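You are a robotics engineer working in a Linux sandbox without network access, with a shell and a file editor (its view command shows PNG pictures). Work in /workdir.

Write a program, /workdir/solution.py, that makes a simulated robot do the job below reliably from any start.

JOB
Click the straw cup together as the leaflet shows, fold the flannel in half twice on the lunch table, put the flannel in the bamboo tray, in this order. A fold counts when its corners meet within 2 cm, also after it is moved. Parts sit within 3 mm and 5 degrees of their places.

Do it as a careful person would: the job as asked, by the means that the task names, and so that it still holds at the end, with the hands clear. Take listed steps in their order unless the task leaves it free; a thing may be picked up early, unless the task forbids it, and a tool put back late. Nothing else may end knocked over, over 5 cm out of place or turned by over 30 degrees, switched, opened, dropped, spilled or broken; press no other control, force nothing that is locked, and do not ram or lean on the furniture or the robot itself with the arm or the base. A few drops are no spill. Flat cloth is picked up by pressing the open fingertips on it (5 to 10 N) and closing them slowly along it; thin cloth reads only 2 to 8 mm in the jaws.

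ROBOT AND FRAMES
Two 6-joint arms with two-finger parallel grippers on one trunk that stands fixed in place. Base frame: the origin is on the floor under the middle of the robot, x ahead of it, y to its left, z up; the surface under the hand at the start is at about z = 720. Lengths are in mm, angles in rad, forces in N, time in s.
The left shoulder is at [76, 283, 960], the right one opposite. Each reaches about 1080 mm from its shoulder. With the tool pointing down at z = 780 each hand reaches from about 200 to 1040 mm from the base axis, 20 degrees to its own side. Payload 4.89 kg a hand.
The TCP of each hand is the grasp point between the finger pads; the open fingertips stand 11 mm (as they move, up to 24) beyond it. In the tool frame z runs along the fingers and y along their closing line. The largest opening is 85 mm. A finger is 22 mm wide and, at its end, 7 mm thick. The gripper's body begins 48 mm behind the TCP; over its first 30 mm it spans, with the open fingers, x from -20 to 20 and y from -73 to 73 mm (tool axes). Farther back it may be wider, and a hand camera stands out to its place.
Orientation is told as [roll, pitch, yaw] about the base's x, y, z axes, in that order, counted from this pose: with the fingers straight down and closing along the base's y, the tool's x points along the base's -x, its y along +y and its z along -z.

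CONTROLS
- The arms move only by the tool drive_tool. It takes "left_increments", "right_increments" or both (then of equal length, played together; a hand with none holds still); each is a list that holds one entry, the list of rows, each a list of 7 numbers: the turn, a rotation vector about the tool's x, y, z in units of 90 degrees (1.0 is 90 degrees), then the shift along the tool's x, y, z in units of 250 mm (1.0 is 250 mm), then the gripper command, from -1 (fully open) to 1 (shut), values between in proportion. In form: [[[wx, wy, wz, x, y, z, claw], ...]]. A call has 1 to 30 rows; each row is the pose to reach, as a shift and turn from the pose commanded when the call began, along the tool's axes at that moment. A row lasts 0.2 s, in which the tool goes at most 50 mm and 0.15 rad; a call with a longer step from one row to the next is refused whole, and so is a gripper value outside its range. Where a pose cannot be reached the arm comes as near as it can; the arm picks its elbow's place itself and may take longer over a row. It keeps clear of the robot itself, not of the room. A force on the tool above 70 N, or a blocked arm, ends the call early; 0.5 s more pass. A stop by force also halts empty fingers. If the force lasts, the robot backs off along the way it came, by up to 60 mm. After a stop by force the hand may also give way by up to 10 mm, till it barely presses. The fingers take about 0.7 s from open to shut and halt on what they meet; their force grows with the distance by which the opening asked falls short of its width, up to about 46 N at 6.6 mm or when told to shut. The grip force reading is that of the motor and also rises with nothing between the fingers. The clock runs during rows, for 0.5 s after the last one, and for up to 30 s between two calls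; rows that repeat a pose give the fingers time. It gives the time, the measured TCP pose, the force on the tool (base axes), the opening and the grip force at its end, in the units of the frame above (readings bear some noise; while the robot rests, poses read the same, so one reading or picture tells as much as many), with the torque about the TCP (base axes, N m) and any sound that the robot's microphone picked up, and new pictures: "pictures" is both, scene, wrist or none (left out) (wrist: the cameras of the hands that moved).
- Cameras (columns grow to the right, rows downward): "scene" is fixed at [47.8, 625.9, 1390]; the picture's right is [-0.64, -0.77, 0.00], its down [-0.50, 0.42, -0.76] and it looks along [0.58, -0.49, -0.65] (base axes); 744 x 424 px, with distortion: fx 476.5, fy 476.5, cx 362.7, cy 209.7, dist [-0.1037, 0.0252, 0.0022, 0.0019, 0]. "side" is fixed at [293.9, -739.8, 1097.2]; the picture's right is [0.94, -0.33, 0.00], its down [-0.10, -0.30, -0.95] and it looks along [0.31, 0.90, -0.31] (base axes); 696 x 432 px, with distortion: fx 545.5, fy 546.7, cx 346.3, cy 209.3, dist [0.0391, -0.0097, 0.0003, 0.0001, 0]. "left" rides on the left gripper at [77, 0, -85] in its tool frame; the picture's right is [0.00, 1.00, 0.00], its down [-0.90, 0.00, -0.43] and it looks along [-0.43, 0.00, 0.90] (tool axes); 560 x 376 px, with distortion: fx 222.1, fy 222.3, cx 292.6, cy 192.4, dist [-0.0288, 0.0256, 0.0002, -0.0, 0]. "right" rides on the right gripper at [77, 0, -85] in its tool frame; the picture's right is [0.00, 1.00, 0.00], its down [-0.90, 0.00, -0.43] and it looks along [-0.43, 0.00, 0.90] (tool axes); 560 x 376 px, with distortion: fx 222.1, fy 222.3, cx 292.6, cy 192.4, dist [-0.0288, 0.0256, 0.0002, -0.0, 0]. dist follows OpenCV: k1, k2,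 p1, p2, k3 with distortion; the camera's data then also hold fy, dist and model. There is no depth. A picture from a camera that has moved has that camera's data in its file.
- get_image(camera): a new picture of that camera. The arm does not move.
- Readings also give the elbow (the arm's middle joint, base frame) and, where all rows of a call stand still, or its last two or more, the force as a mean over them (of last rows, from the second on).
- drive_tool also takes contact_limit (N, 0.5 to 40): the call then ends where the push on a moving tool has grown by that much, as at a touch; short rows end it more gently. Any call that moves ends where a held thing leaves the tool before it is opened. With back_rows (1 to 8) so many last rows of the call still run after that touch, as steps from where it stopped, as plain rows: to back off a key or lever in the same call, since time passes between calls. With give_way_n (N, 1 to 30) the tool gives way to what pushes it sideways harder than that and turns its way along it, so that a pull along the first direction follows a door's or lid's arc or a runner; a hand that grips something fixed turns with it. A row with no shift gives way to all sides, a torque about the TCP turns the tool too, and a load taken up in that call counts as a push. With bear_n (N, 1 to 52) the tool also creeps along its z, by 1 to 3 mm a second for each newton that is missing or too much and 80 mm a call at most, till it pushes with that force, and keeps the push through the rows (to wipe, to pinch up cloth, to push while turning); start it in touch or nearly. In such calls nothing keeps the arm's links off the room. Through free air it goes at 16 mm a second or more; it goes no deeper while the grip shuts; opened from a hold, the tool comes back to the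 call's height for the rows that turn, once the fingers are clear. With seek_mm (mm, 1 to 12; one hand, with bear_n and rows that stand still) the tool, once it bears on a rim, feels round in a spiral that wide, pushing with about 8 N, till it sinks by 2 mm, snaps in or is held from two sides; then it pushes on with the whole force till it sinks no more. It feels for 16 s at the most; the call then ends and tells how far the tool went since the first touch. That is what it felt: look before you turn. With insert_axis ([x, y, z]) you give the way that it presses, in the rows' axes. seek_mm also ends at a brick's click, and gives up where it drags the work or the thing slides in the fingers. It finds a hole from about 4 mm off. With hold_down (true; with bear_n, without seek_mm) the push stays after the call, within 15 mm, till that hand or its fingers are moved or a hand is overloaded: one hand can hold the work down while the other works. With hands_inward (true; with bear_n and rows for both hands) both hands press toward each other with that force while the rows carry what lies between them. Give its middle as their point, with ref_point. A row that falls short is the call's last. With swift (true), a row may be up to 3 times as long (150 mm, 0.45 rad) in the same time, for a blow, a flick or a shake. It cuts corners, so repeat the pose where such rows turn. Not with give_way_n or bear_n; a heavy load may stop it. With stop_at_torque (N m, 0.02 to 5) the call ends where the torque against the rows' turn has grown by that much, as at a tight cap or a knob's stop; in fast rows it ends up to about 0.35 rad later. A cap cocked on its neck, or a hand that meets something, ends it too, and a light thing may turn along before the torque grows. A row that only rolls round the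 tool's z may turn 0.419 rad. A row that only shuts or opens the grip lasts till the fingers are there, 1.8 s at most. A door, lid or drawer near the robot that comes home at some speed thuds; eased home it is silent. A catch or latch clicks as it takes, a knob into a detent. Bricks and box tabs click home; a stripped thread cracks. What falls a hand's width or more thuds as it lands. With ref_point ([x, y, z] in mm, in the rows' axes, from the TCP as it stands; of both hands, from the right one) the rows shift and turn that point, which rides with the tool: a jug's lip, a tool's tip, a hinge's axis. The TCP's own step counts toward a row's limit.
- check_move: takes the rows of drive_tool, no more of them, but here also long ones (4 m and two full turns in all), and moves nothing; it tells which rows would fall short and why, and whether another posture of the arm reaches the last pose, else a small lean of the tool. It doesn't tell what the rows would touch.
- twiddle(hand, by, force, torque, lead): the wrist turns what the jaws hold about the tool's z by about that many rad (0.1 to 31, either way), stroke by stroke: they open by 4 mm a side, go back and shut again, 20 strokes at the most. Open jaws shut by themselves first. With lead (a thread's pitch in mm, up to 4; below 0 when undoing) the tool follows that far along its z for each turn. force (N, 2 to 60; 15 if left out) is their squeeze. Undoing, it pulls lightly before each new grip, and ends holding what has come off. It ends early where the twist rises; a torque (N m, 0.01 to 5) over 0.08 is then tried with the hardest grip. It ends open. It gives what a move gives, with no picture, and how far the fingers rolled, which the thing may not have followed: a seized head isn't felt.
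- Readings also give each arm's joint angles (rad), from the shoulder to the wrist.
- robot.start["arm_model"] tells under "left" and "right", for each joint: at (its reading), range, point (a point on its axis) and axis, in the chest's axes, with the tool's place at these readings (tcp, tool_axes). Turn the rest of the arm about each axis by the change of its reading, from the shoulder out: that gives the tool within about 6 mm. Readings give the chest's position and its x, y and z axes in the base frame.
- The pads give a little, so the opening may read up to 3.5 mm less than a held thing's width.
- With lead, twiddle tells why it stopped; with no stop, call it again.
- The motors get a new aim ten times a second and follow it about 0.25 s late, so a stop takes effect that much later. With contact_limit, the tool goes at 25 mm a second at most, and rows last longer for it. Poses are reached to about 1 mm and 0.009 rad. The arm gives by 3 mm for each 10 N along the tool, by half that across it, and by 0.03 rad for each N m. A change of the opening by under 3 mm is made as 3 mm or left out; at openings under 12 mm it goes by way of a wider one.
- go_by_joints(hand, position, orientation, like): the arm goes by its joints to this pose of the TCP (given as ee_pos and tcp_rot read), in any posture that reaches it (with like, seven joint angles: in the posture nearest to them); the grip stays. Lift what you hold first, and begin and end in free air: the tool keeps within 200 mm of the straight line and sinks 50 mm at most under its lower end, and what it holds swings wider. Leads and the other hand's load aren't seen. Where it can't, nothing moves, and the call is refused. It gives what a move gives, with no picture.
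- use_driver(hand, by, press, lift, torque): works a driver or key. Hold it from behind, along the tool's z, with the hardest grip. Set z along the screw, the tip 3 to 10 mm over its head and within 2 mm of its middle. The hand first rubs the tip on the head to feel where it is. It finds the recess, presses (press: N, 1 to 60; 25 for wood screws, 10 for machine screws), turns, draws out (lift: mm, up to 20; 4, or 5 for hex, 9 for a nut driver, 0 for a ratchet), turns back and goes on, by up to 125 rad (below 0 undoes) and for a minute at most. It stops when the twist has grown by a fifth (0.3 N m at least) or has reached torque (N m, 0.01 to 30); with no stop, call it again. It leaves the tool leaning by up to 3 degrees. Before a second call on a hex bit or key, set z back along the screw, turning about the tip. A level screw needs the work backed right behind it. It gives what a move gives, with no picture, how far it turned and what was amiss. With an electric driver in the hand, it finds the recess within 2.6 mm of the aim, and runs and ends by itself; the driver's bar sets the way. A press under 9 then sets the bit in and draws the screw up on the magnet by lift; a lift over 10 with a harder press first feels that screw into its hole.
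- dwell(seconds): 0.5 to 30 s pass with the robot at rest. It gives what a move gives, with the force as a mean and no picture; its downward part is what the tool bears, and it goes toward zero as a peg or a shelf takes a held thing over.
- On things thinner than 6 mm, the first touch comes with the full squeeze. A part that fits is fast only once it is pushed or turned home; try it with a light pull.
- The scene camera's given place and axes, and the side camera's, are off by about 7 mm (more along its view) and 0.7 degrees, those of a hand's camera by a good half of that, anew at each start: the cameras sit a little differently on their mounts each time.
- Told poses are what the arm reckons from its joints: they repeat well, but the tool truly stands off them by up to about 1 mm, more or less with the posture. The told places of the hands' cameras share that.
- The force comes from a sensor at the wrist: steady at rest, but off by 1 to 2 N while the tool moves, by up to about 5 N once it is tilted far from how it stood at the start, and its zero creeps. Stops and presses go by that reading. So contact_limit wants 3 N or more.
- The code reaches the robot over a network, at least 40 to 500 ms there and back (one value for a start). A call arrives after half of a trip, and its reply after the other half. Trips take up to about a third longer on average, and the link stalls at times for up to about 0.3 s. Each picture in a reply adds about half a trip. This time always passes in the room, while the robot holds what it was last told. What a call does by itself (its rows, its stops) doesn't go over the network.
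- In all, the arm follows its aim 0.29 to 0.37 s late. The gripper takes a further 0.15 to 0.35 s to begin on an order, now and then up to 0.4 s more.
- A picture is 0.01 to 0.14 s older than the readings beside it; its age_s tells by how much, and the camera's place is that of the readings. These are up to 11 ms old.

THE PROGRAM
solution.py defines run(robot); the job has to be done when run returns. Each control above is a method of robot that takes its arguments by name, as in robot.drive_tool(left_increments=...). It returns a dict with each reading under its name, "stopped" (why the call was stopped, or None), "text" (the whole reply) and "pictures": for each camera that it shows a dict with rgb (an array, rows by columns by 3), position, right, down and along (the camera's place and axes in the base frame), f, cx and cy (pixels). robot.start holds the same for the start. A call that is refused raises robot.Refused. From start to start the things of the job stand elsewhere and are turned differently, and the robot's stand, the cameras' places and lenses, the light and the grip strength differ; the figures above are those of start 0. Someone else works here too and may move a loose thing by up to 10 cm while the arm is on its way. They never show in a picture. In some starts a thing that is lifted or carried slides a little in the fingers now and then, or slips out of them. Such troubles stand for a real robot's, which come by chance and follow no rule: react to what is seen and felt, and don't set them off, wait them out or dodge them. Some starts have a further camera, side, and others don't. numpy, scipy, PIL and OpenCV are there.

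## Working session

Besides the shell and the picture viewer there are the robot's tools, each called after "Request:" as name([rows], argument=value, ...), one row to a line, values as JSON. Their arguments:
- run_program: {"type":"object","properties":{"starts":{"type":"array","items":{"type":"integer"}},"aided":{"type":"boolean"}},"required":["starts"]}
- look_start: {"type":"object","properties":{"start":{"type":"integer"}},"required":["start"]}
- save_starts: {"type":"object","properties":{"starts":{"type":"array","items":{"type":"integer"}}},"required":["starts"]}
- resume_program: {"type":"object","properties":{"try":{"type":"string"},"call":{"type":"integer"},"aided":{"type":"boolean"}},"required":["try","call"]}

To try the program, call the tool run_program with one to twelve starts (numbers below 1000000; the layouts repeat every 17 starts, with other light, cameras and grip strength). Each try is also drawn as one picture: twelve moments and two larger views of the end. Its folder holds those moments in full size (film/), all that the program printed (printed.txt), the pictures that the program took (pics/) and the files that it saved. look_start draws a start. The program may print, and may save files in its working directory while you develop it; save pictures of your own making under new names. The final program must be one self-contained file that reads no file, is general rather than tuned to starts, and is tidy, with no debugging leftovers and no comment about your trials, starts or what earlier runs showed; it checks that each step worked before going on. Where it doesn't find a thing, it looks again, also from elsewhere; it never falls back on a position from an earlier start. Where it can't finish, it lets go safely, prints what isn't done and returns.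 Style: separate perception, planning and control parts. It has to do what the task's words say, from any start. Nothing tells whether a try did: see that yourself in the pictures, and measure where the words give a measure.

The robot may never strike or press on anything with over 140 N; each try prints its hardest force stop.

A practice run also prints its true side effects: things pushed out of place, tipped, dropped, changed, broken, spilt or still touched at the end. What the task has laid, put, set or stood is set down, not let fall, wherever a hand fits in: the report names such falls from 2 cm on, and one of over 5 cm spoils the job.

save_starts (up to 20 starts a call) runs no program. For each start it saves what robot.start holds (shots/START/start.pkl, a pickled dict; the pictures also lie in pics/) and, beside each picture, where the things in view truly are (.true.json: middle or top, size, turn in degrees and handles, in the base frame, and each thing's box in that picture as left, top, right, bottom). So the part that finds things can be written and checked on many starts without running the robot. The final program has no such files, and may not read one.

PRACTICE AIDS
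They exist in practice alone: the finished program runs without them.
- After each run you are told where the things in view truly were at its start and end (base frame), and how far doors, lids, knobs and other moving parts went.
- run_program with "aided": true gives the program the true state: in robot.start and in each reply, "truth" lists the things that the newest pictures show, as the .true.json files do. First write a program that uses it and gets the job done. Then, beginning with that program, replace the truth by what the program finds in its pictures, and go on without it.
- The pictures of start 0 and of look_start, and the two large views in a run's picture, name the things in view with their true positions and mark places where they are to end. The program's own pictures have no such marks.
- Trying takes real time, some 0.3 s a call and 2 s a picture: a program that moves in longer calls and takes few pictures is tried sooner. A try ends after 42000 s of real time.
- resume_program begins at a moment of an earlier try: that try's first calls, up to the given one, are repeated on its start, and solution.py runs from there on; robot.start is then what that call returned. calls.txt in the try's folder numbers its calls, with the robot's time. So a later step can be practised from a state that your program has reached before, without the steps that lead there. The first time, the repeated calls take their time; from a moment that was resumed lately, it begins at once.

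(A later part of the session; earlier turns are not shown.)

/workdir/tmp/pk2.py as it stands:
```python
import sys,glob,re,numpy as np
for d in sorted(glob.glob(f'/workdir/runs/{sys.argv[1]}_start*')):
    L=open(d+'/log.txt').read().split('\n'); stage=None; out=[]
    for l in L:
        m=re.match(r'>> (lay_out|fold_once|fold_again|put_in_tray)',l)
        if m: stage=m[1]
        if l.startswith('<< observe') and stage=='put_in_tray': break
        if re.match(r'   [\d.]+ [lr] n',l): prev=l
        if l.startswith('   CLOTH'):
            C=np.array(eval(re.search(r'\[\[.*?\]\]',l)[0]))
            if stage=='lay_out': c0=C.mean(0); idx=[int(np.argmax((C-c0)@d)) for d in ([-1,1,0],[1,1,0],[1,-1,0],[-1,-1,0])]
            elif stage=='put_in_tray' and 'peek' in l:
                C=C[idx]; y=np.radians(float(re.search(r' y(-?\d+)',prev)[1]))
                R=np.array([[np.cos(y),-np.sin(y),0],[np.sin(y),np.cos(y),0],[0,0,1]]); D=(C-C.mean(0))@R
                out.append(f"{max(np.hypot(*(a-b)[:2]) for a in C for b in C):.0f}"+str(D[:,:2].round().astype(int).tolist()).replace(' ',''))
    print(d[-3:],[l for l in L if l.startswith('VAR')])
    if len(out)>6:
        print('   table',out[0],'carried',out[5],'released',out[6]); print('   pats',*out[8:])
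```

```bash
cd /workdir; cat tmp/packs.py; python3 tmp/packs.py 037; ls runs/037_start305 runs/037_start305/pics | head -80
```

```text
import sys,glob,json,re,cv2,numpy as np
sys.path.insert(0,'/workdir/tmp'); from mont import mont
ims=[]
def top(f,c,half,z,px=1.3):
    j=json.load(open(f[:-4]+'.json')); im=cv2.imread(f)
    R=np.column_stack([j['right'],j['down'],j['along']]); p=np.array(j['position'])
    r=np.arange(half[0],-half[0],-1/px); q=np.arange(half[1],-half[1],-1/px)
    P=np.stack(np.broadcast_arrays(c[0]+r[:,None],c[1]+q[None,:],720.+z),-1)
    L=(P-p)@R; K=np.array([[j['f'],0,j['cx']],[0,j.get('fy',j['f']),j['cy']],[0,0,1]])
    uv=cv2.projectPoints(L.reshape(-1,3),np.zeros(3),np.zeros(3),K,np.array(j['dist'],float))[0].reshape(L.shape[0],L.shape[1],2).astype(np.float32)
    return cv2.remap(im,uv,None,cv2.INTER_CUBIC)
for d in sorted(glob.glob(f'/workdir/runs/{sys.argv[1]}_start*')):
    if len(sys.argv)>2 and d.split('start')[1] not in sys.argv[2:]: continue
    pics=sorted(glob.glob(d+'/pics/*_*.png')); L=open(d+'/log.txt').read()
    seq=[f for f in pics if re.search(r'_(left|right)',f) and '/000_' not in f]
    marks=[m for m in re.finditer(r'^   [\d.]+ [lr] n.* wrist .*$',L,re.M)]
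    seq=seq[-len(marks):]; got=[]
    for f,m in zip(seq,marks):
        nxt=L[m.end():m.end()+1500].split('\n')
        if m.start()<L.find('>> fold_once') or not nxt[1].startswith('<< find_flannel') or 'whole True' not in nxt[1]: continue
        a=float(re.search(r'area ([\d.]+)',nxt[1])[1]); c=eval(re.search(r' c (\[.*?\])',nxt[1])[1])
        if a<.7: got.append((f,c,a))
    if not got: continue
    parts=[top(f,c,(100,170 if a>.4 else 105),8 if a>.4 else 15) for f,c,a in got[:3]]
    im=np.clip((np.hstack(parts).astype(float)-60)*1.4,0,255).astype(np.uint8)
    cv2.putText(im,d[-3:],(5,20),0,.7,(255,0,0),2); ims.append(im)
W=max(i.shape[1] for i in ims); ims=[np.pad(i,((0,0),(0,W-i.shape[1]),(0,0))) for i in ims]
mont(ims,'/workdir/tmp/m.png',2)
runs/037_start305:
calls.txt
film
film.png
log.txt
pics
printed.txt
solution.py

runs/037_start305/pics:
000_left.json
000_left.png
000_right.json
000_right.png
000_scene.json
000_scene.png
000_side.json
000_side.png
002_right.json
002_right.png
003_right.json
003_right.png
005_right.json
005_right.png
006_right.json
006_right.png
010_right.json
010_right.png
018_right.json
018_right.png
020_right.json
020_right.png
021_right.json
021_right.png
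024_left.json
024_left.png
031_left.json
031_left.png
032_left.json
032_left.png
065_right.json
065_right.png
067_left.json
067_left.png
067_right.json
067_right.png
078_left.json
078_left.png
078_right.json
078_right.png
080_left.json
080_left.png
080_right.json
080_right.png
081_left.json
081_left.png
081_right.json
081_right.png
082_left.json
082_left.png
082_right.json
082_right.png
083_left.json
083_left.png
083_right.json
083_right.png
084_left.json
084_left.png
084_right.json
084_right.png
086_left.json
086_left.png
086_right.json
086_right.png
087_left.json
087_left.png
087_right.json
087_right.png
088_left.json
088_left.png
```

View /workdir/tmp/m.png

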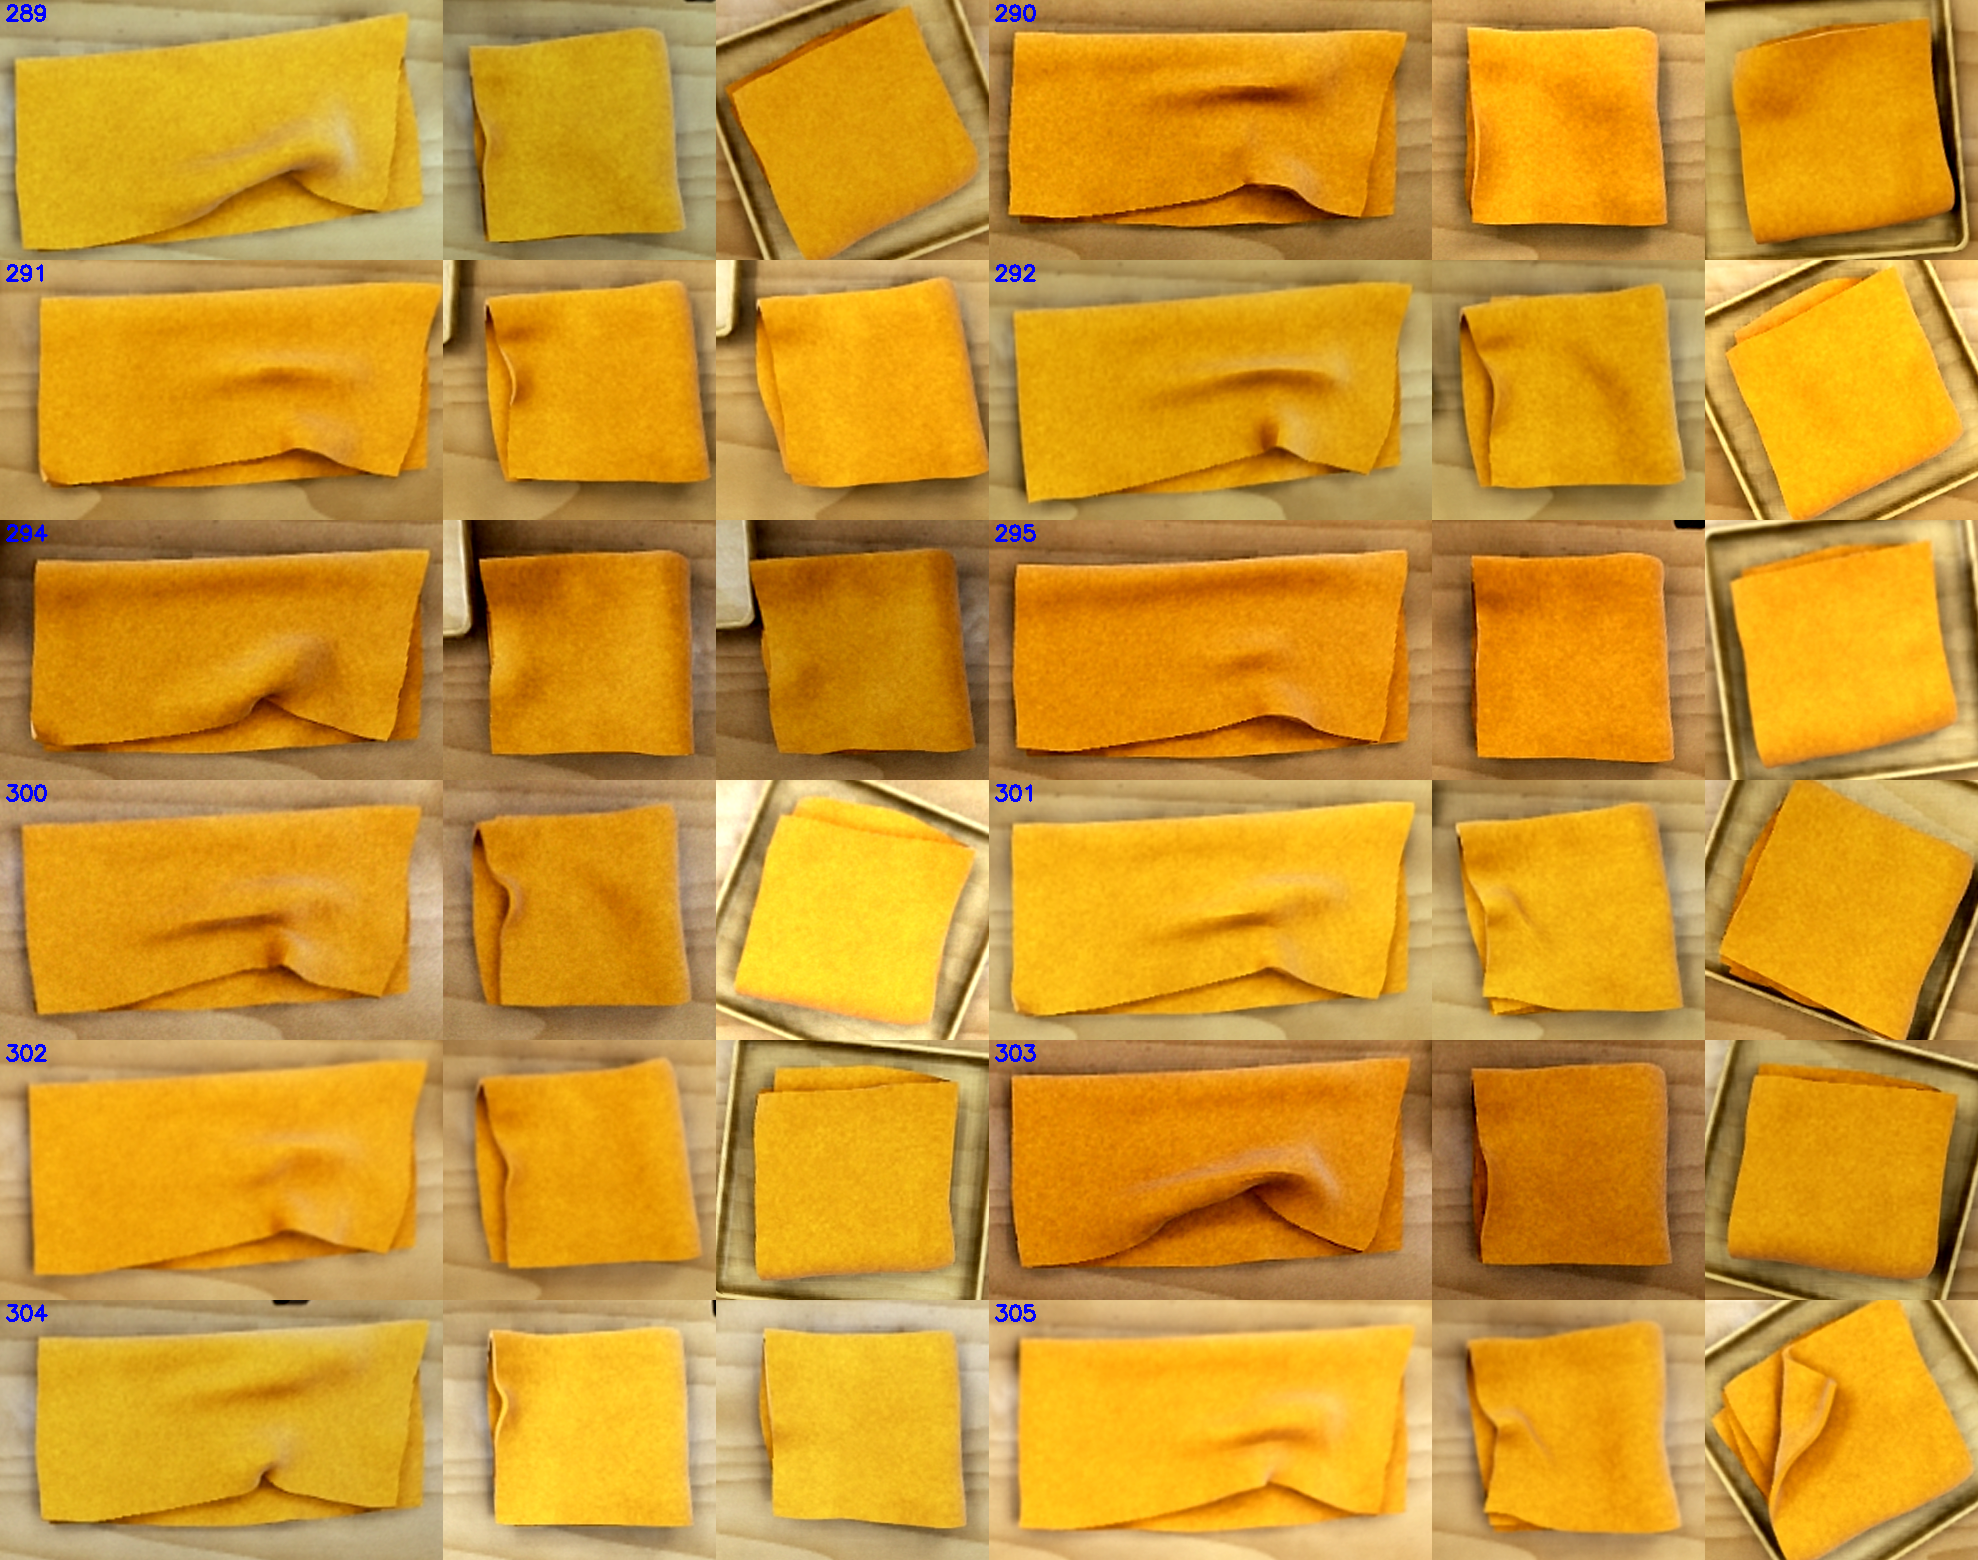

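```bash
cd /workdir; cat tmp/pk3.py; python3 tmp/pk3.py 037; cat tmp/f2pics.py; cat tmp/dbg.py
```

```text
import sys,glob,re,numpy as np
# second fold: corners at each peek, relative to the bottom corner (x toward the robot, y left)
for d in sorted(glob.glob(f'/workdir/runs/{sys.argv[1]}_start*')):
    L=open(d+'/log.txt').read().split('\n'); stage=None; out=[]; b0=None
    for l in L:
        m=re.match(r'>> (lay_out|fold_once|fold_again|put_in_tray)',l)
        if m: stage=m[1]
        if re.match(r'   [\d.]+ l n',l): P=np.array(eval(re.search(r'> (\[.*?\])',l)[1])); g=re.search(r' g([\d.]+)',l)[1]
        if l.startswith('   CLOTH'):
            C=np.array(eval(re.search(r'\[\[.*?\]\]',l)[0]))
            if stage=='lay_out': c0=C.mean(0); idx=[int(np.argmax((C-c0)@d)) for d in ([-1,1,0],[1,1,0],[-1,-1,0],[1,-1,0])]
            elif stage=='fold_again' and 'peek' in l:
                C=C[idx]
                if b0 is None: b0=C[0]*[1,1,0]; u=(C[0]-C[2])*[1,1,0]; u/=np.linalg.norm(u); R=np.array([np.cross([0,0,1],u),u,[0,0,1]]).T
                f=lambda v:','.join(f'{x:.0f}' for x in v)
                out.append(f"g{g} T {f((C[2]-P*[1,1,0])@R)} 3 {f((C[3]-P*[1,1,0])@R)}"+(f" B {f((C[0]-b0)@R)[:-2]} h {f((P-b0)@R)}" if len(out)>2 else ''))
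    print(d[-3:],' | '.join(out))
289 g65.2 T 51,-16,4 3 51,23,12 | g18.7 T 38,-28,3 3 50,2,18 | g7.6 T 36,-26,3 3 52,6,21 | g6.8 T 37,-24,13 3 52,11,31 B 1,-4 h -51,-253,41 | g6.8 T 37,-23,26 3 49,19,39 B 1,-3 h -54,-42,51 | g64.1 T 50,-32,25 3 49,-41,15 B -1,-1 h -55,35,130
290 g56.8 T 52,-22,4 3 53,14,18 | g11.2 T 33,-32,3 3 56,2,20 | g7.2 T 29,-31,3 3 56,1,21 | g6.4 T 29,-30,12 3 57,5,28 B 0,-1 h -52,-249,41 | g6.4 T 29,-28,26 3 51,25,42 B 0,0 h -55,-40,50 | g56.8 T 53,-22,23 3 52,-21,13 B 1,-1 h -55,25,131
291 g57.0 T 64,-20,4 3 68,10,15 | g10.4 T 43,-33,6 3 69,-5,25 | g8.9 T 42,-32,7 3 69,-4,27 | g8.1 T 44,-31,19 3 70,0,35 B 0,-1 h -65,-246,42 | g7.8 T 56,-17,28 3 62,28,53 B 0,-1 h -67,-38,51 | g57.7 T 63,-13,21 3 67,-7,6 B 1,-2 h -67,27,132
292 g51.2 T 64,-15,4 3 68,16,12 | g7.6 T 43,-17,36 3 69,-1,21 | g6.8 T 43,-17,36 3 69,-1,21 | g6.4 T 44,-18,45 3 71,7,30 B 0,0 h -64,-256,41 | g6.4 T 40,-19,59 3 62,30,47 B 0,0 h -62,-42,50 | g50.0 T 60,-6,19 3 62,4,7 B -1,2 h -62,14,131
294 g65.1 T 53,-22,4 3 54,9,15 | g18.9 T 31,-28,18 3 52,-2,30 | g8.9 T 33,-23,18 3 51,10,34 | g8.9 T 33,-23,30 3 50,16,47 B 1,-1 h -52,-242,40 | g8.9 T 32,-21,37 3 50,19,57 B 1,-1 h -54,-47,50 | g63.6 T 54,-7,22 3 45,-8,12 B -0,2 h -55,29,130
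295 g57.2 T 52,-18,4 3 52,12,14 | g11.7 T 35,-29,3 3 52,1,22 | g7.5 T 33,-29,3 3 52,4,23 | g6.8 T 31,-29,12 3 52,9,32 B 0,-1 h -52,-254,41 | g6.8 T 36,-25,26 3 45,26,45 B 0,-1 h -55,-43,50 | g57.7 T 54,-23,22 3 48,-22,14 B 1,-3 h -56,22,130
300 g57.1 T 64,-19,4 3 66,11,14 | g10.3 T 47,-32,5 3 68,-1,27 | g7.2 T 45,-32,6 3 68,-0,29 | g6.7 T 45,-31,15 3 68,3,38 B 0,-1 h -64,-250,41 | g6.7 T 54,-21,27 3 63,23,54 B 0,-1 h -63,-47,50 | g57.1 T 62,-17,23 3 63,-6,8 B -1,-0 h -62,18,130
301 g51.3 T 64,-10,4 3 68,18,13 | g6.8 T 25,2,43 3 54,10,36 | g6.8 T 25,1,43 3 54,10,36 | g5.3 T 28,-1,54 3 57,13,46 B 0,-2 h -64,-263,42 | g5.3 T 28,0,63 3 58,8,52 B 1,-3 h -67,-37,50 | g50.2 T 54,-17,20 3 67,-24,16 B 2,-7 h -68,19,130
302 g65.1 T 52,-22,4 3 55,7,12 | g20.0 T 37,-34,10 3 54,-9,28 | g8.4 T 33,-31,5 3 56,-0,34 | g7.3 T 34,-30,17 3 56,7,45 B 0,-1 h -52,-244,41 | g7.3 T 41,-23,28 3 49,20,60 B 0,-1 h -49,-47,50 | g63.6 T 52,-31,24 3 50,-17,9 B 0,-4 h -48,29,130
303 g57.1 T 53,-16,4 3 52,19,12 | g10.5 T 35,-29,3 3 53,4,18 | g8.8 T 33,-29,3 3 52,3,18 | g7.6 T 34,-28,12 3 53,9,28 B 0,0 h -52,-254,40 | g7.6 T 38,-24,27 3 51,13,36 B -0,1 h -52,-46,50 | g57.5 T 49,-21,24 3 52,-37,14 B -2,1 h -52,19,129
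304 g57.1 T 62,-22,4 3 61,9,19 | g11.5 T 42,-33,3 3 64,-8,20 | g8.7 T 39,-33,3 3 63,-8,23 | g7.3 T 35,-31,9 3 65,-1,37 B 0,-1 h -62,-248,41 | g7.3 T 50,-21,27 3 62,19,53 B 1,-1 h -64,-42,51 | g57.1 T 62,-18,23 3 62,-22,14 B 1,-6 h -64,24,131
305 g51.1 T 63,-13,4 3 63,19,19 | g6.8 T 26,-2,44 3 53,14,36 | g5.5 T 25,-4,44 3 52,13,37 | g5.2 T 26,-3,55 3 51,18,47 B 0,-3 h -65,-263,41 | g4.8 T 27,1,65 3 52,19,50 B 0,-3 h -65,-42,51 | g49.9 T 54,-15,20 3 65,-18,14 B 4,-9 h -65,15,130
import sys,glob,re,json,numpy as np
from PIL import Image,ImageDraw
rows=[]
for r in sys.argv[1:]:
    d=glob.glob(f'/workdir/runs/{r}')[0]; t=open(d+'/log.txt').read().split('>> fold_again')[1].split('>> lies')[0]
    P=[np.array(eval(x)) for x in re.findall(r'\n   [\d.]+ l n[^\n]*?> (\[.*?\])[^\n]*wrist',t)]
    F=sorted(glob.glob(d+'/pics/*_left.json')); pos=[np.array(json.load(open(f))['position']) for f in F]
    i0=min(range(len(F)-len(P)+1),key=lambda i:sum(abs(np.linalg.norm(pos[i+k]-p-[0,0,720])-115)+np.linalg.norm((pos[i+k]-p)[1])*.2 for k,p in enumerate(P)))
    rows.append((r[-3:],[f[:-5]+'.png' for f in F[i0:i0+len(P)]]))
W,H=266,200
m=Image.new('RGB',(W*6,H*len(rows)))
for j,(n,row) in enumerate(rows):
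    for i,f in enumerate(row[-6:]): m.paste(Image.open(f).crop((172,120,412,300)).resize((W,H),Image.LANCZOS),(i*W,j*H))
    ImageDraw.Draw(m).text((3,j*H+3),n)
m.save('/workdir/tmp/m.png')


# ======== debugging tail ========
import time as _time, builtins as _b, traceback as _tb
np.set_printoptions(precision=1, suppress=True, linewidth=250)
_T = {}; _T0 = _time.time(); _RIG = []
_TN = dict(holder='holder', liner='liner', band='band', lid='lid', straw='blue', mouthpiece='mouth', cover='green')
def log(*a):
    with open('log.txt', 'a') as f: _b.print(*a, file=f)
def _truth(n):
    return next((t for k, t in _T.items() if n in k), None)
def _l(v, d=1): return np.round(np.asarray(v, float), d).tolist()
def _fmt(x):
    if isinstance(x, Kind): return x.name
    if isinstance(x, Body):
        t = _truth(_TN[x.kind.name]); s = f'{x.kind.name} mid {_l(x.middle)} ax {_l(x.axis, 3)}'
        if t and np.linalg.norm(x.foot) > 250:
            s += f" ERR {_l(x.point(36 if x.kind is HOLDER else x.kind.height / 2) - np.array(t['centre']) + 720 * Z)} tilt {x.tilt:.0f}/{t['tilt']}"
        return s
    if isinstance(x, Way): return f'Way({_l(x.place)} yaw {attitude(x.axes, 0)[1]:.0f} lean {angle_between(-Z, x.axes[:, 2]):.0f})'
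    if isinstance(x, Patch): return f'Patch(whole {x.whole} area {x.area / 292 ** 2:.3f} c {_l(x.centre[:2], 0)} hd {x.heading:.1f} sides {_l(x.sides(), 0)} rag {x.raggedness():.0f} corners {_l(x.corners()[:, :2], 0)} tips {_l([x.outermost(towards(x.heading + a), 6)[:2] for a in (135, -135, -45, 45)])})'
    if isinstance(x, Rectangle): return f'Rect({_l(x.centre)} {x.heading})'
    if isinstance(x, Tip): return f'Tip({_l(x.place[:2], 0)} {heading(x.inward):.0f} f{x.fault:.0f})'
    if isinstance(x, (tuple, list)): return '(' + ', '.join(_fmt(y) for y in x) + ')'
    if isinstance(x, np.ndarray): return str(_l(x))
    if isinstance(x, float): return f'{x:.2f}'
    if isinstance(x, Arm): return x.side
    if isinstance(x, (int, bool, str, type(None), np.bool_)): return str(x)
    return '.'
def _cloth(tag):
    t = _truth('flannel')
    if t:
        C = np.array(t['own_corners']); log(f'   CLOTH {tag}', _l(C - 720 * Z, 0), 'open', t['lies_open'], 'top', t['top_z'] - 720, 'c', t['centre'][:2], 'max', round(max(distance(a, b) for a in C for b in C)))
def _trace(owner, name, after=None):
    f = owner[name] if isinstance(owner, dict) else getattr(owner, name)
    def g(*a, **k):
        if not isinstance(owner, dict): log(f'>> {name}', *(_fmt(x) for x in a[1:]))
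        try: r = f(*a, **k)
        except Trouble as e:
            log(f'!! {name}: {e}'); raise
        if r is not None or isinstance(owner, dict): log(f'<< {name}', _fmt(a[0]) if isinstance(owner, dict) else '', _fmt(r))
        if after: after(a, r)
        return r
    if isinstance(owner, dict): owner[name] = g
    else: setattr(owner, name, g)
_play = Rig._play
def _play2(s, poses, lenient, **o):
    r = _play(s, poses, lenient, **o); R = s.readings
    for t in R.get('truth', []): _T[t['name']] = t
    extra = ' | '.join(l for l in R['text'].split('\n') if not any(k in l.split(':')[0] for k in ('time_s', 'ee_pos', 'tcp_rot', 'contact_force', 'mean force', 'ft_torque', 'finger_gap', 'grip_force', 'joint angles', 'elbow', 'joints allow', 'chest', 'stops so far', 'stopped')))
    for a, w in poses.items():
        log(f"   {R['time_s']} {a.side[0]} n{len(w)} {_l(w[-1].place)} > {_l(a.tcp)} y{a.yaw:.0f} l{angle_between(-Z, a.tool_axes[:, 2]):.0f} F{_l(a.force)} g{a.gap}/{R[a.side + '_grip_force']}", *o.values(), str(r or '')[:75], extra)
    return r
Rig._play = _play2
def _parts(a, r):
    for n, k in _TN.items():
        t = _truth(k)
        if t: log('   TRUE', n, _l(np.array(t['centre']) - 720 * Z, 0), t['yaw'], t['tilt'], _l(np.array(t['foot_top_z']) - 720, 0))
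def _one(a, r):
    k = a[1].kind if isinstance(a[1], Body) else a[1]; arm = a[0].arm
    if isinstance(r, Body): log('   HELD', _fmt(r.carried(arm.tcp, arm.tool_axes)))
    else: log('   SEEN', _fmt(a[0].scene.bodies[k]))
def _surveyed(a, r):
    s = a[0].scene; t = _truth('lunch'); log('   EDGE', s.edge, t and s.edge - t['top'][0], 'board', _fmt(s.board), _truth('board') and _truth('board')['centre'], 'mount', _l(a[0].arm.camera.mount * [1, 1, 1, 57, 57, 57], 2), 'table', a[0].rig.table_height)
    for b in s.bodies.values(): log('   SEEN', _fmt(b))
_ag = agreement
def _ag2(b, views, lowest=None):
    import sys
    r = _ag(b, views, lowest)
    if sys._getframe(1).f_code.co_name in ('sight_cup', 'is_still_there'): log(f'   AGREE {r:.2f}', _fmt(b))
    return r
agreement = _ag2
for _n in ('search', 'search_seated', 'find_flannel', 'find_rectangle'): _trace(globals(), _n)
_trace(Lookout, 'survey', _surveyed); _trace(Lookout, 'take_stock', _surveyed); _trace(CupJob, 'bring_over_cup', _one); _trace(CupJob, 'assemble', _parts); _trace(Lookout, 'sight_cup', _one); _trace(CupJob, 'aim_straw', _one)
for _n in ('look_closely', 'search_widely'): _trace(Lookout, _n)
for _n in ('reach_for', 'move_holder', 'pick_up', 'lower_into_cup', 'press_from_above', 'add', 'take_back', 'lay_aside'): _trace(CupJob, _n)
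for _n in ('let_go', 'feel_for_hole', 'tap_for_hole', 'press'): _trace(Arm, _n)
_trace(FlannelJob, 'observe', lambda a, r: _cloth('seen'))
for _n in ('corners_to_lift', 'lay_out', 'keep_to_the_strip', 'lies_neatly', 'slide', 'carry_to_tray', 'fold_once', 'fold_again', 'put_in_tray', 'feel_heights', 'pinch'): _trace(FlannelJob, _n)
_trace(FlannelJob, 'find_tray', lambda a, r: log('   TRUE tray', _truth('bamboo') and (_truth('bamboo')['centre'], _truth('bamboo')['yaw'] % 90)))
_run = run
def run(robot):
    for t in robot.start.get('truth', []): _T[t['name']] = t
    try: _MAIN(robot)
    except Exception: log(_tb.format_exc()); raise
    finally: log('REAL', round(_time.time() - _T0))
_MAIN = _run
```

```bash
cd /workdir; for b in $(ls runs | cut -c1-3 | sort -u | tail -18); do d=$(ls -d runs/${b}_* | head -1); echo $b $(ls -d runs/${b}_* | wc -l) $(grep -oE "def (pat[a-z_]*|tamp[a-z_]*|tuck[a-z_]*|square[a-z_]*|nudge[a-z_]*|trim[a-z_]*)" $d/solution.py | tr '\n' ' ') $(tail -1 $d/log.txt 2>/dev/null); done
```

```text
020 12 REAL 1574
021 12 REAL 2600
022 1
023 12 REAL 1881
024 12 REAL 1817
025 12 REAL 2474
026 1
027 12 REAL 2013
028 12 REAL 2895
029 12 REAL 2774
030 12 REAL 3978
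031 12 REAL 3104
032 12 REAL 2921
033 12 def tuck def tuck_in REAL 4732
034 12 REAL 1217
035 12 REAL 2248
036 12 REAL 962
037 12 REAL 1244
```

```bash
cd /workdir; for b in 028 029 030 031 032 033 034 035; do d=$(ls -d runs/${b}_* | head -1); echo "== $b"; grep -n -i -E "pat\b|pats|patting|tamp" $d/solution.py | head -8; done; python3 tmp/pk2.py 034 | head -40; ls tmp
```

```text
== 028
== 029
== 030
== 031
== 032
== 033
== 034
== 035
2161:    on = fn & {'carry_to_tray', 'turn_over'} and not {'look_down', 'feel_heights', 'park', 'fold_again', '_pat'} & fn and 'pictures' not in o
2177:def _pat(arm, end, p):
2186:    if _END: _pat(s.left, *_END.pop())
238 ['VAR 0 (53, 50, 10)']
   table 23[[5,2],[6,1],[-17,-2],[6,-1]] carried 28[[7,2],[6,2],[-21,0],[7,-3]] released 19[[2,2],[6,3],[-11,-6],[2,1]]
   pats
239 ['VAR 1 (62, 50, 15)']
   table 17[[2,2],[-8,-4],[9,0],[-2,2]] carried 18[[1,1],[-8,0],[10,0],[-3,-1]] released 25[[0,0],[-10,-2],[15,0],[-5,3]]
   pats
240 ['VAR 2 (53, 65, 10)']
   table 10[[-2,-2],[-1,1],[6,2],[-3,-1]] carried 17[[-3,3],[0,0],[10,0],[-7,-4]] released 20[[-2,-4],[0,0],[11,4],[-9,0]]
   pats
241 ['VAR 3 (62, 65, 15)']
243 ['VAR 5 (53, 50, 15)']
   table 12[[-3,1],[-2,3],[-3,-5],[7,2]] carried 24[[8,14],[-5,-3],[-8,-5],[5,-7]] released 9[[4,1],[-1,4],[3,-4],[-6,-1]]
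   pats
244 ['VAR 6 (62, 50, 10)']
   table 27[[6,0],[7,-2],[-20,-2],[7,4]] carried 28[[8,2],[8,-1],[-19,3],[4,-4]] released 25[[2,3],[9,-1],[-16,-5],[4,4]]
   pats
249 ['VAR 11 (53, 65, 15)']
   table 10[[5,1],[1,1],[-5,-1],[0,-1]] carried 13[[6,2],[2,0],[-7,0],[-1,-2]] released 26[[9,-12],[1,0],[-3,3],[-7,9]]
   pats
250 ['VAR 12 (62, 65, 10)']
   table 9[[-1,-2],[-1,-2],[-1,-2],[3,5]] carried 4[[-1,1],[-1,0],[0,0],[2,-1]] released 14[[-7,0],[1,-1],[6,-4],[-1,5]]
   pats
251 ['VAR 13 (53, 50, 10)']
   table 14[[3,0],[-6,-7],[0,3],[3,4]] carried 13[[4,2],[-8,0],[-1,1],[4,-2]] released 14[[1,1],[-7,-6],[4,0],[2,5]]
   pats
252 ['VAR 14 (62, 50, 15)']
   table 12[[0,2],[-1,1],[-6,-2],[6,-1]] carried 13[[2,4],[1,3],[-3,1],[1,-9]] released 16[[1,-9],[5,6],[2,3],[-8,1]]
   pats
253 ['VAR 15 (53, 65, 10)']
   table 18[[5,2],[3,-1],[-12,-3],[3,3]] carried 17[[5,1],[3,2],[-12,0],[4,-2]] released 20[[6,2],[3,1],[-13,0],[4,-3]]
   pats
254 ['VAR 16 (62, 65, 15)']
a.png
a.txt
an11.py
b.png
b.txt
build.py
camlib.py
cases.py
ce.py
ce2.py
ce3.py
col.py
cuponly.py
dbg.py
drop.py
e1.py
e10.py
e11.py
e12.py
e13.py
e14.py
e15.py
e16.py
e17.py
e18.py
e19.py
e2.py
e20.py
e21.py
e22.py
e23.py
e24.py
e25.py
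e26.py
e27.py
e28.py
e29.py
e3.py
e4.py
e5.py
e6.py
e7.py
e8.py
e9.py
ed.py
ev.py
exp10.py
exp11.py
exp12.py
exp13.py
exp14.py
exp14_full.py
exp7.py
exp8.py
exp9.py
explib.py
f1pics.py
f2pics.py
fs2.py
fs3.py
fs4.py
fs5.py
fs6.py
fsum.sh
full.py
geo.py
hem.py
lib.py
logtool.py
m.png
mock.py
mont.py
nocup.py
o.png
o1.txt
o2.txt
packs.py
peek.py
pinchview.py
pk.py
pk1.py
pk2.py
pk3.py
plib.py
quick.py
reach.py
reg.py
reg2.py
room.py
src_before_e6
strips.py
sum.sh
t1.py
t10.py
t11.py
t12.py
t13.py
t14.py
t15.py
t16.py
t2.py
t20.py
t21.py
t22.py
t23.py
t24.py
t3.py
t4.py
t5.py
t6.py
t7.py
t8.py
t9.py
var.py
```

```bash
cd /workdir; sed -n 2150,2200p runs/035_start255/solution.py; python3 tmp/pk2.py 035; cat src/d_table.py
```

```text
    return r
FlannelJob.lies_neatly = _neat2

def _fn():
    import sys
    fn = []; f = sys._getframe()
    while f: fn.append(f.f_code.co_name); f = f.f_back
    return set(fn)
_play5 = Rig._play
def _play6(s, poses, lenient, **o):
    fn = _fn()
    on = fn & {'carry_to_tray', 'turn_over'} and not {'look_down', 'feel_heights', 'park', 'fold_again', '_pat'} & fn and 'pictures' not in o
    if on: o['pictures'] = 'wrist'
    r = _play5(s, poses, lenient, **o)
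    if on and any('flannel' in t['name'] for t in s.readings.get('truth', [])): _cloth('peek')
    return r
Rig._play = _play6
_rfc = Rig._rows_for_a_call
def _rfc2(arm, rows):
    fn = _fn(); n = _rfc(arm, rows)
    return min(n, 7) if 'fold_once' in fn and 'turn_over' in fn and 'pinch' not in fn else n
Rig._rows_for_a_call = staticmethod(_rfc2)
_END = []
_dtt = drag_to_tray
def drag_to_tray(scoop, z, c, tray):
    r = _dtt(scoop, z, c, tray); f = heading(scoop.outward)
    _END.append((at(tray.centre, 0) + turn(Z, r[2] - f) @ (at(scoop.spot, 0) - c), scoop.turned(wrap(r[2] - f)))); return r
def _pat(arm, end, p):
    def look(): arm.go(Way(at(end + 35 * p.outward, 85)), pictures='wrist'); _cloth('peek')
    arm.go(Way(at(end + 35 * p.outward, 85), pointing_down(p.yaw), 0), hold=3); look()
    for depth in (35, 60, 5):
        arm.go(Way(at(end + depth * p.outward, 70))); arm.touch(at(end + depth * p.outward, 30), 8, step=4); z = arm.tcp[2]; arm.shift(25 * Z); look()
    arm.go(Way(at(end, 70)), Way(at(end, z + 4)), Way(at(end + 70 * p.outward, z + 4)), Way(at(end + 70 * p.outward, 70)), step=12); look()
    arm.go(Way(opening=WIDE_OPEN))
_ft = FlannelJob.find_tray
def _ft2(s):
    if _END: _pat(s.left, *_END.pop())
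    return _ft(s)
FlannelJob.find_tray = _ft2
255 ['VAR 0 (9, 50)']
   table 26[[-1,5],[9,-16],[-7,5],[0,6]] carried 22[[-4,2],[14,2],[-8,0],[-2,-5]] released 22[[-2,2],[13,-8],[-5,2],[-7,3]]
   pats 29[[-4,4],[17,-10],[-6,2],[-8,4]] 31[[-3,5],[18,-11],[-6,3],[-9,3]] 31[[-4,4],[18,-10],[-5,2],[-9,4]] 33[[-3,-6],[19,-2],[-6,-3],[-11,10]]
256 ['VAR 1 (3, 50)']
   table 35[[-4,-2],[-12,-6],[21,7],[-5,1]] carried 39[[-3,1],[-13,5],[26,0],[-10,-6]] released 50[[-9,0],[-19,0],[31,7],[-3,-7]]
   pats 51[[-8,-1],[-17,-3],[32,6],[-7,-2]] 51[[-7,-2],[-17,-3],[33,6],[-8,-1]] 51[[-7,-1],[-18,-3],[32,6],[-7,-1]] 39[[-3,-2],[-14,-5],[24,6],[-7,1]]
257 ['VAR 2 (22, 50)']
   table 15[[2,6],[2,3],[-2,-9],[-2,1]] carried 5[[1,2],[1,1],[-2,-2],[0,-2]] released 19[[-6,4],[5,7],[8,-9],[-7,-3]]
   pats 18[[-6,4],[5,7],[7,-8],[-6,-2]] 18[[-5,3],[5,7],[8,-9],[-7,-2]] 18[[-6,3],[5,7],[8,-8],[-8,-2]] 25[[-1,-11],[8,-3],[5,4],[-12,11]]
258 ['VAR 3 (9, 62)']
   table 28[[2,3],[7,2],[-18,-6],[9,1]] carried 33[[7,2],[14,1],[-19,6],[-3,-9]] released 29[[3,-1],[12,3],[-16,-5],[1,3]]
   pats 29[[3,-1],[12,3],[-16,-5],[0,3]] 29[[4,-2],[13,3],[-15,-5],[-1,4]] 29[[4,-1],[12,3],[-16,-5],[-1,4]] 29[[4,-9],[11,-10],[-14,4],[-1,15]]
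260 ['VAR 5 (3, 62)']
261 ['VAR 6 (22, 62)']
   table 10[[0,0],[-1,-1],[-4,1],[5,0]] carried 7[[2,3],[1,-1],[-4,2],[1,-3]] released 8[[-4,1],[4,1],[3,2],[-3,-4]]
   pats 7[[-4,0],[3,1],[3,2],[-2,-3]] 8[[-4,1],[4,1],[3,1],[-2,-3]] 8[[-4,1],[4,1],[3,1],[-3,-3]] 18[[-2,-5],[6,-4],[3,-1],[-6,10]]
266 ['VAR 11 (9, 50)']
   table 8[[2,2],[2,-1],[-5,0],[1,0]] carried 10[[2,1],[4,0],[-6,1],[0,-2]] released 13[[0,1],[7,1],[-1,-1],[-6,0]]
   pats 13[[0,0],[7,1],[-1,-1],[-6,0]] 15[[-1,0],[8,0],[0,-1],[-7,1]] 14[[0,1],[7,0],[0,-2],[-7,1]] 32[[2,-8],[8,-13],[1,8],[-10,13]]
267 ['VAR 12 (3, 50)']
   table 15[[-6,-6],[-4,-3],[4,5],[6,4]] carried 21[[-10,3],[-7,0],[6,0],[11,-3]] released 31[[-9,-15],[-4,-5],[6,8],[7,12]]
   pats 31[[-9,-15],[-4,-5],[6,8],[7,12]] 33[[-10,-16],[-5,-4],[8,8],[7,12]] 33[[-10,-16],[-5,-4],[7,8],[8,12]] 35[[-13,-15],[-8,-6],[10,10],[11,11]]
268 ['VAR 13 (22, 50)']
   table 9[[2,4],[-3,2],[-2,-5],[4,-1]] carried 8[[1,2],[-3,1],[-2,-1],[4,-2]] released 12[[-4,3],[2,6],[6,-4],[-4,-5]]
   pats 13[[-4,3],[1,6],[7,-4],[-4,-5]] 13[[-4,2],[1,6],[7,-4],[-4,-4]] 13[[-4,2],[1,6],[7,-4],[-4,-4]] 18[[-3,-9],[1,-4],[8,3],[-6,9]]
269 ['VAR 14 (9, 62)']
   table 6[[2,1],[-3,-2],[2,1],[-1,0]] carried 9[[0,4],[-2,1],[2,0],[0,-5]] released 26[[-2,-16],[1,3],[7,8],[-6,5]]
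   pats 27[[-4,-16],[1,5],[9,7],[-6,4]] 26[[-4,-15],[2,3],[9,7],[-7,5]] 25[[-4,-14],[1,4],[10,7],[-7,4]] 20[[-7,-10],[3,-1],[9,3],[-5,8]]
270 ['VAR 15 (3, 62)']
   table 20[[5,0],[1,-1],[-13,2],[7,-1]] carried 17[[6,5],[4,2],[-11,2],[1,-9]] released 32[[12,-12],[2,-2],[-14,7],[-1,6]]
   pats 32[[11,-13],[2,-2],[-13,8],[0,7]] 32[[12,-14],[2,-2],[-13,7],[-1,9]] 32[[12,-13],[2,-2],[-13,7],[-1,8]] 20[[9,-8],[0,1],[-10,-1],[0,8]]
271 ['VAR 16 (22, 62)']
   table 10[[0,1],[-5,-1],[-1,0],[5,1]] carried 11[[4,2],[-6,0],[-2,0],[5,-3]] released 18[[-10,2],[-5,2],[8,-3],[7,-1]]
   pats 17[[-9,2],[-5,2],[7,-4],[7,-1]] 18[[-9,2],[-5,1],[8,-4],[7,1]] 19[[-9,2],[-5,1],[8,-4],[6,1]] 45[[-11,-18],[-5,-13],[14,7],[2,24]]
# ---------------------------------------------------------------------------
# Perception: table, board, tray and flannel
# ---------------------------------------------------------------------------

Rectangle = namedtuple('Rectangle', 'centre heading corners')
Tip = namedtuple('Tip', 'place inward fault')


def seen_from_above(view, image, centre, size, step, angle=0):
    """The image laid out on the level of centre (rows along angle), where it is valid, and the places."""
    rows, columns = (np.arange(-s / 2, s / 2 + step / 2, step) for s in size)
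    places = centre + rows[:, None, None] * towards(angle) + columns[None, :, None] * towards(angle + 90)
    pixels = view.project(places).astype(np.float32)
    laid_out = cv2.remap(image.astype(np.float32), pixels, None, cv2.INTER_LINEAR)
    valid = cv2.remap(view.clear.astype(np.float32), pixels, None, cv2.INTER_LINEAR) > .99
    return laid_out, valid, places


def find_table_edge(view):
    """x of the table's near edge, where the dark floor meets the light top; or None."""
    light, valid, places = seen_from_above(view, view.value, at((400, view.eye[1]), 0), (500, 700), 1)
    rows = np.flatnonzero(valid.mean(1) > .5)
    if len(rows) < 120:
        return None
    profile = np.array([np.percentile(light[r][valid[r]], 65) for r in rows])
    rise = np.convolve(profile, np.r_[np.ones(50), np.full(6, 9), np.full(6, -9), -np.ones(50)] / 104, 'valid')
    return float(places[rows[np.argmax(rise) + 56], 0, 0]) if rise.max() > .15 else None


def find_rectangle(views, sides, near, spread):
    """The rectangle with these sides whose edges show best within spread of a place; or None."""
    step, best, best_score = 2.5, None, .42
    half = np.round(np.array(sides) / 2 / step).astype(int)
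    size = [2 * spread + 1.2 * max(sides)] * 2
    for angle in np.arange(0, 90 if sides[0] == sides[1] else 180, 2.5):
        strength, seen = np.zeros(2, object), 0
        for view in views:
            tone, valid, places = seen_from_above(view, np.log(view.rgb.mean(2) + .05), near, size, step, angle)
            valid = cv2.erode(valid.astype(np.float32), np.ones((5, 5)))
            slopes = [np.abs(cv2.Sobel(tone, cv2.CV_32F, k, 1 - k)) / 8 for k in (0, 1)]
            for k in (0, 1):
                strength[k] = strength[k] + np.clip((slopes[k] - slopes[1 - k]) / .05, 0, 1) * valid
            seen = seen + valid
        scores = []
        for k in (0, 1):
            box = (int(1.7 * half[1 - k]) | 1, 3)[::1 - 2 * k]
            line = cv2.blur(strength[k], box) / np.maximum(cv2.blur(seen, box), .35)
            scores += [np.roll(line, s * half[k], k) for s in (1, -1)]
        score = np.sqrt(np.clip(scores, 0, 1)).mean(0) ** 2 * (np.linalg.norm(places - near, axis=-1) < spread)
        if score.max() > best_score:
            centre = places.reshape(-1, 3)[np.argmax(score)]
            corners = [centre + a * sides[0] / 2 * towards(angle) + b * sides[1] / 2 * towards(angle + 90)
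                       for a, b in ((1, 1), (-1, 1), (-1, -1), (1, -1))]
            best, best_score = Rectangle(centre, float(angle), np.array(corners)), score.max()
    return best


class Patch:
    """The flannel's outline as seen from above."""

    def __init__(self, border, whole):
        self.border, self.whole = border, whole
        flat = border[:, :2].astype(np.float32)
        moments = cv2.moments(flat)
        self.area = moments['m00']
        self.centre = np.array([moments['m10'] / self.area, moments['m01'] / self.area, 0])
        _, self.extents, angle = cv2.minAreaRect(flat)
        self.heading = wrap(angle, 90)

    def corners(self):
        """Near left, near right, far right and far left corner, from lines through its four sides."""
        tips = [self.border[np.argmax(self.border @ towards(self.heading + a))] for a in (135, -135, -45, 45)]
        lines = []
        for a, b in zip(tips, np.roll(tips, -1, 0)):
            length, way = distance(a, b), unit(b - a)
            along, off = (self.border - a) @ way, (self.border - a) @ np.cross(Z, way)
            on_side = (along > .08 * length) & (along < .92 * length) & (np.abs(off) < 35)
            if on_side.sum() < 10:
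                return np.array(tips)
            dx, dy, x, y = cv2.fitLine(self.border[on_side, :2].astype(np.float32), cv2.DIST_L1, 0, .01, .01).ravel()
            lines.append((dy, -dx, dx * y - dy * x))
        crossings = np.cross(np.roll(lines, 1, 0), lines)
        return crossings / (crossings[:, 2:] + 1e-12) * [1, 1, 0]

    def outermost(self, outward, depth):
        """The tip of the outline in a direction; sideways it is the middle of all within a depth of that."""
        reach = self.border @ outward
        middle = self.border[reach > reach.max() - depth].mean(0)
        return middle + (reach.max() - middle @ outward) * outward

    def sides(self):
        """Lengths of the near, right, far and left side."""
        corners = self.corners()
        return np.linalg.norm(np.roll(corners, -1, 0) - corners, axis=1)

    def raggedness(self):
        """How far the outline strays from its four straight sides."""
        corners = self.corners()
        polygon = corners[:, :2].astype(np.float32)
        strays = [abs(cv2.pointPolygonTest(polygon, (float(x), float(y)), True)) for x, y, _ in self.border[::4]]
        return max(max(strays), max(np.linalg.norm(self.border - c, axis=1).min() for c in corners))

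    def is_neat(self, folds):
        """Tells whether it is the outline of the whole cloth, folded in half so many times."""
        share, sides = self.area / CLOTH_SIDE ** 2, self.sides()
        if folds == 0:
            return share > .92 and np.abs(sides - CLOTH_SIDE).max() < 25 and self.raggedness() < 22
        if folds == 1:
            return share < .6 and np.abs(sides - CLOTH_SIDE * np.array([1, .48, 1, .48])).max() < 36
        return .2 < share < .34 and max(self.extents) < .66 * CLOTH_SIDE

    def tips(self, arm_length=40):
        """Pointed places of the outline; a true corner has little fault: straight arms, nearly square."""
        count = len(self.border)
        k = int(arm_length * count / np.linalg.norm(np.diff(self.border, axis=0), axis=1).sum())
        before, after = (unit(np.roll(self.border, shift, 0) - self.border) for shift in (k, -k))
        inward = unit(before + after)
        opening = np.degrees(np.arccos((before * after).sum(1).clip(-1, 1)))
        polygon, found = self.border[:, :2].astype(np.float32), []
        for i in np.argsort(opening)[:(opening < 135).sum()]:
            probe = self.border[i] + 8 * inward[i]
            if (cv2.pointPolygonTest(polygon, (float(probe[0]), float(probe[1])), False) > 0
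                    and all(distance(self.border[i], t.place) > 45 for t in found)):
                bend = sum(np.std((self.border[(i + sign * np.arange(k)) % count] - self.border[i])
                                  @ np.cross(Z, way[i])) for sign, way in ((-1, before), (1, after)))
                found.append(Tip(self.border[i], inward[i], 8 * bend + max(0, abs(opening[i] - 82) - 15)))
        return found

    def hem_length(self, a, b):
        """The shorter way round the outline's hull between two places."""
        hull = cv2.convexHull(self.border[:, :2].astype(np.float32))[:, 0]
        walked = np.r_[0, np.cumsum(np.linalg.norm(np.roll(hull, -1, 0) - hull, axis=1))]
        start, end = (walked[np.argmin(np.linalg.norm(hull - p[:2], axis=1))] for p in (a, b))
        return abs(wrap(end - start, walked[-1]))

    def corner_pairs(self, side):
        """Pairs of tips, those first that may be the two ends of one hem and lie toward a side."""
        def doubt(pair):
            surplus = self.hem_length(pair[0].place, pair[1].place) - CLOTH_SIDE
            return max(2 * surplus, -.25 * surplus) + sum(t.fault - .1 * t.place @ side for t in pair)

        return sorted((pair for pair in combinations(self.tips(), 2)
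                       if distance(pair[0].place, pair[1].place) > 90), key=doubt)


def find_flannel(view, table_edge, level=3.0):
    """The largest patch in the flannel's colour on the table; or None."""
    smooth = cv2.GaussianBlur(view.rgb, (0, 0), .7)
    yellow = (1 - smooth[..., 2] / np.maximum(smooth[..., 1], .02)) * ((view.hue > 15) & (view.hue < 68))
    laid_out, valid, places = seen_from_above(view, yellow * (view.value > .25),
                                              at((table_edge + 225, view.eye[1]), level), (490, 1100), 1)
    core = cv2.erode(((laid_out > .44) & valid).astype(np.uint8), np.ones((15, 15))) > 0
    if core.sum() < 2500:
        return None
    threshold = (np.median(laid_out[core]) + np.median(laid_out[valid & (laid_out < .4) & (laid_out > .05)])) / 2
    mask = cv2.morphologyEx(((laid_out > threshold) & valid).astype(np.uint8), cv2.MORPH_OPEN,
                            cv2.getStructuringElement(cv2.MORPH_ELLIPSE, (7, 7)))
    borders = cv2.findContours(mask, cv2.RETR_EXTERNAL, cv2.CHAIN_APPROX_NONE)[0]
    columns, rows = max(borders, key=cv2.contourArea)[:, 0].T
    at_limit = cv2.erode(valid.astype(np.uint8), np.ones((7, 7)))[rows, columns] == 0
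    return Patch(places[rows, columns] * [1, 1, 0], whole=at_limit.sum() < 10)
```

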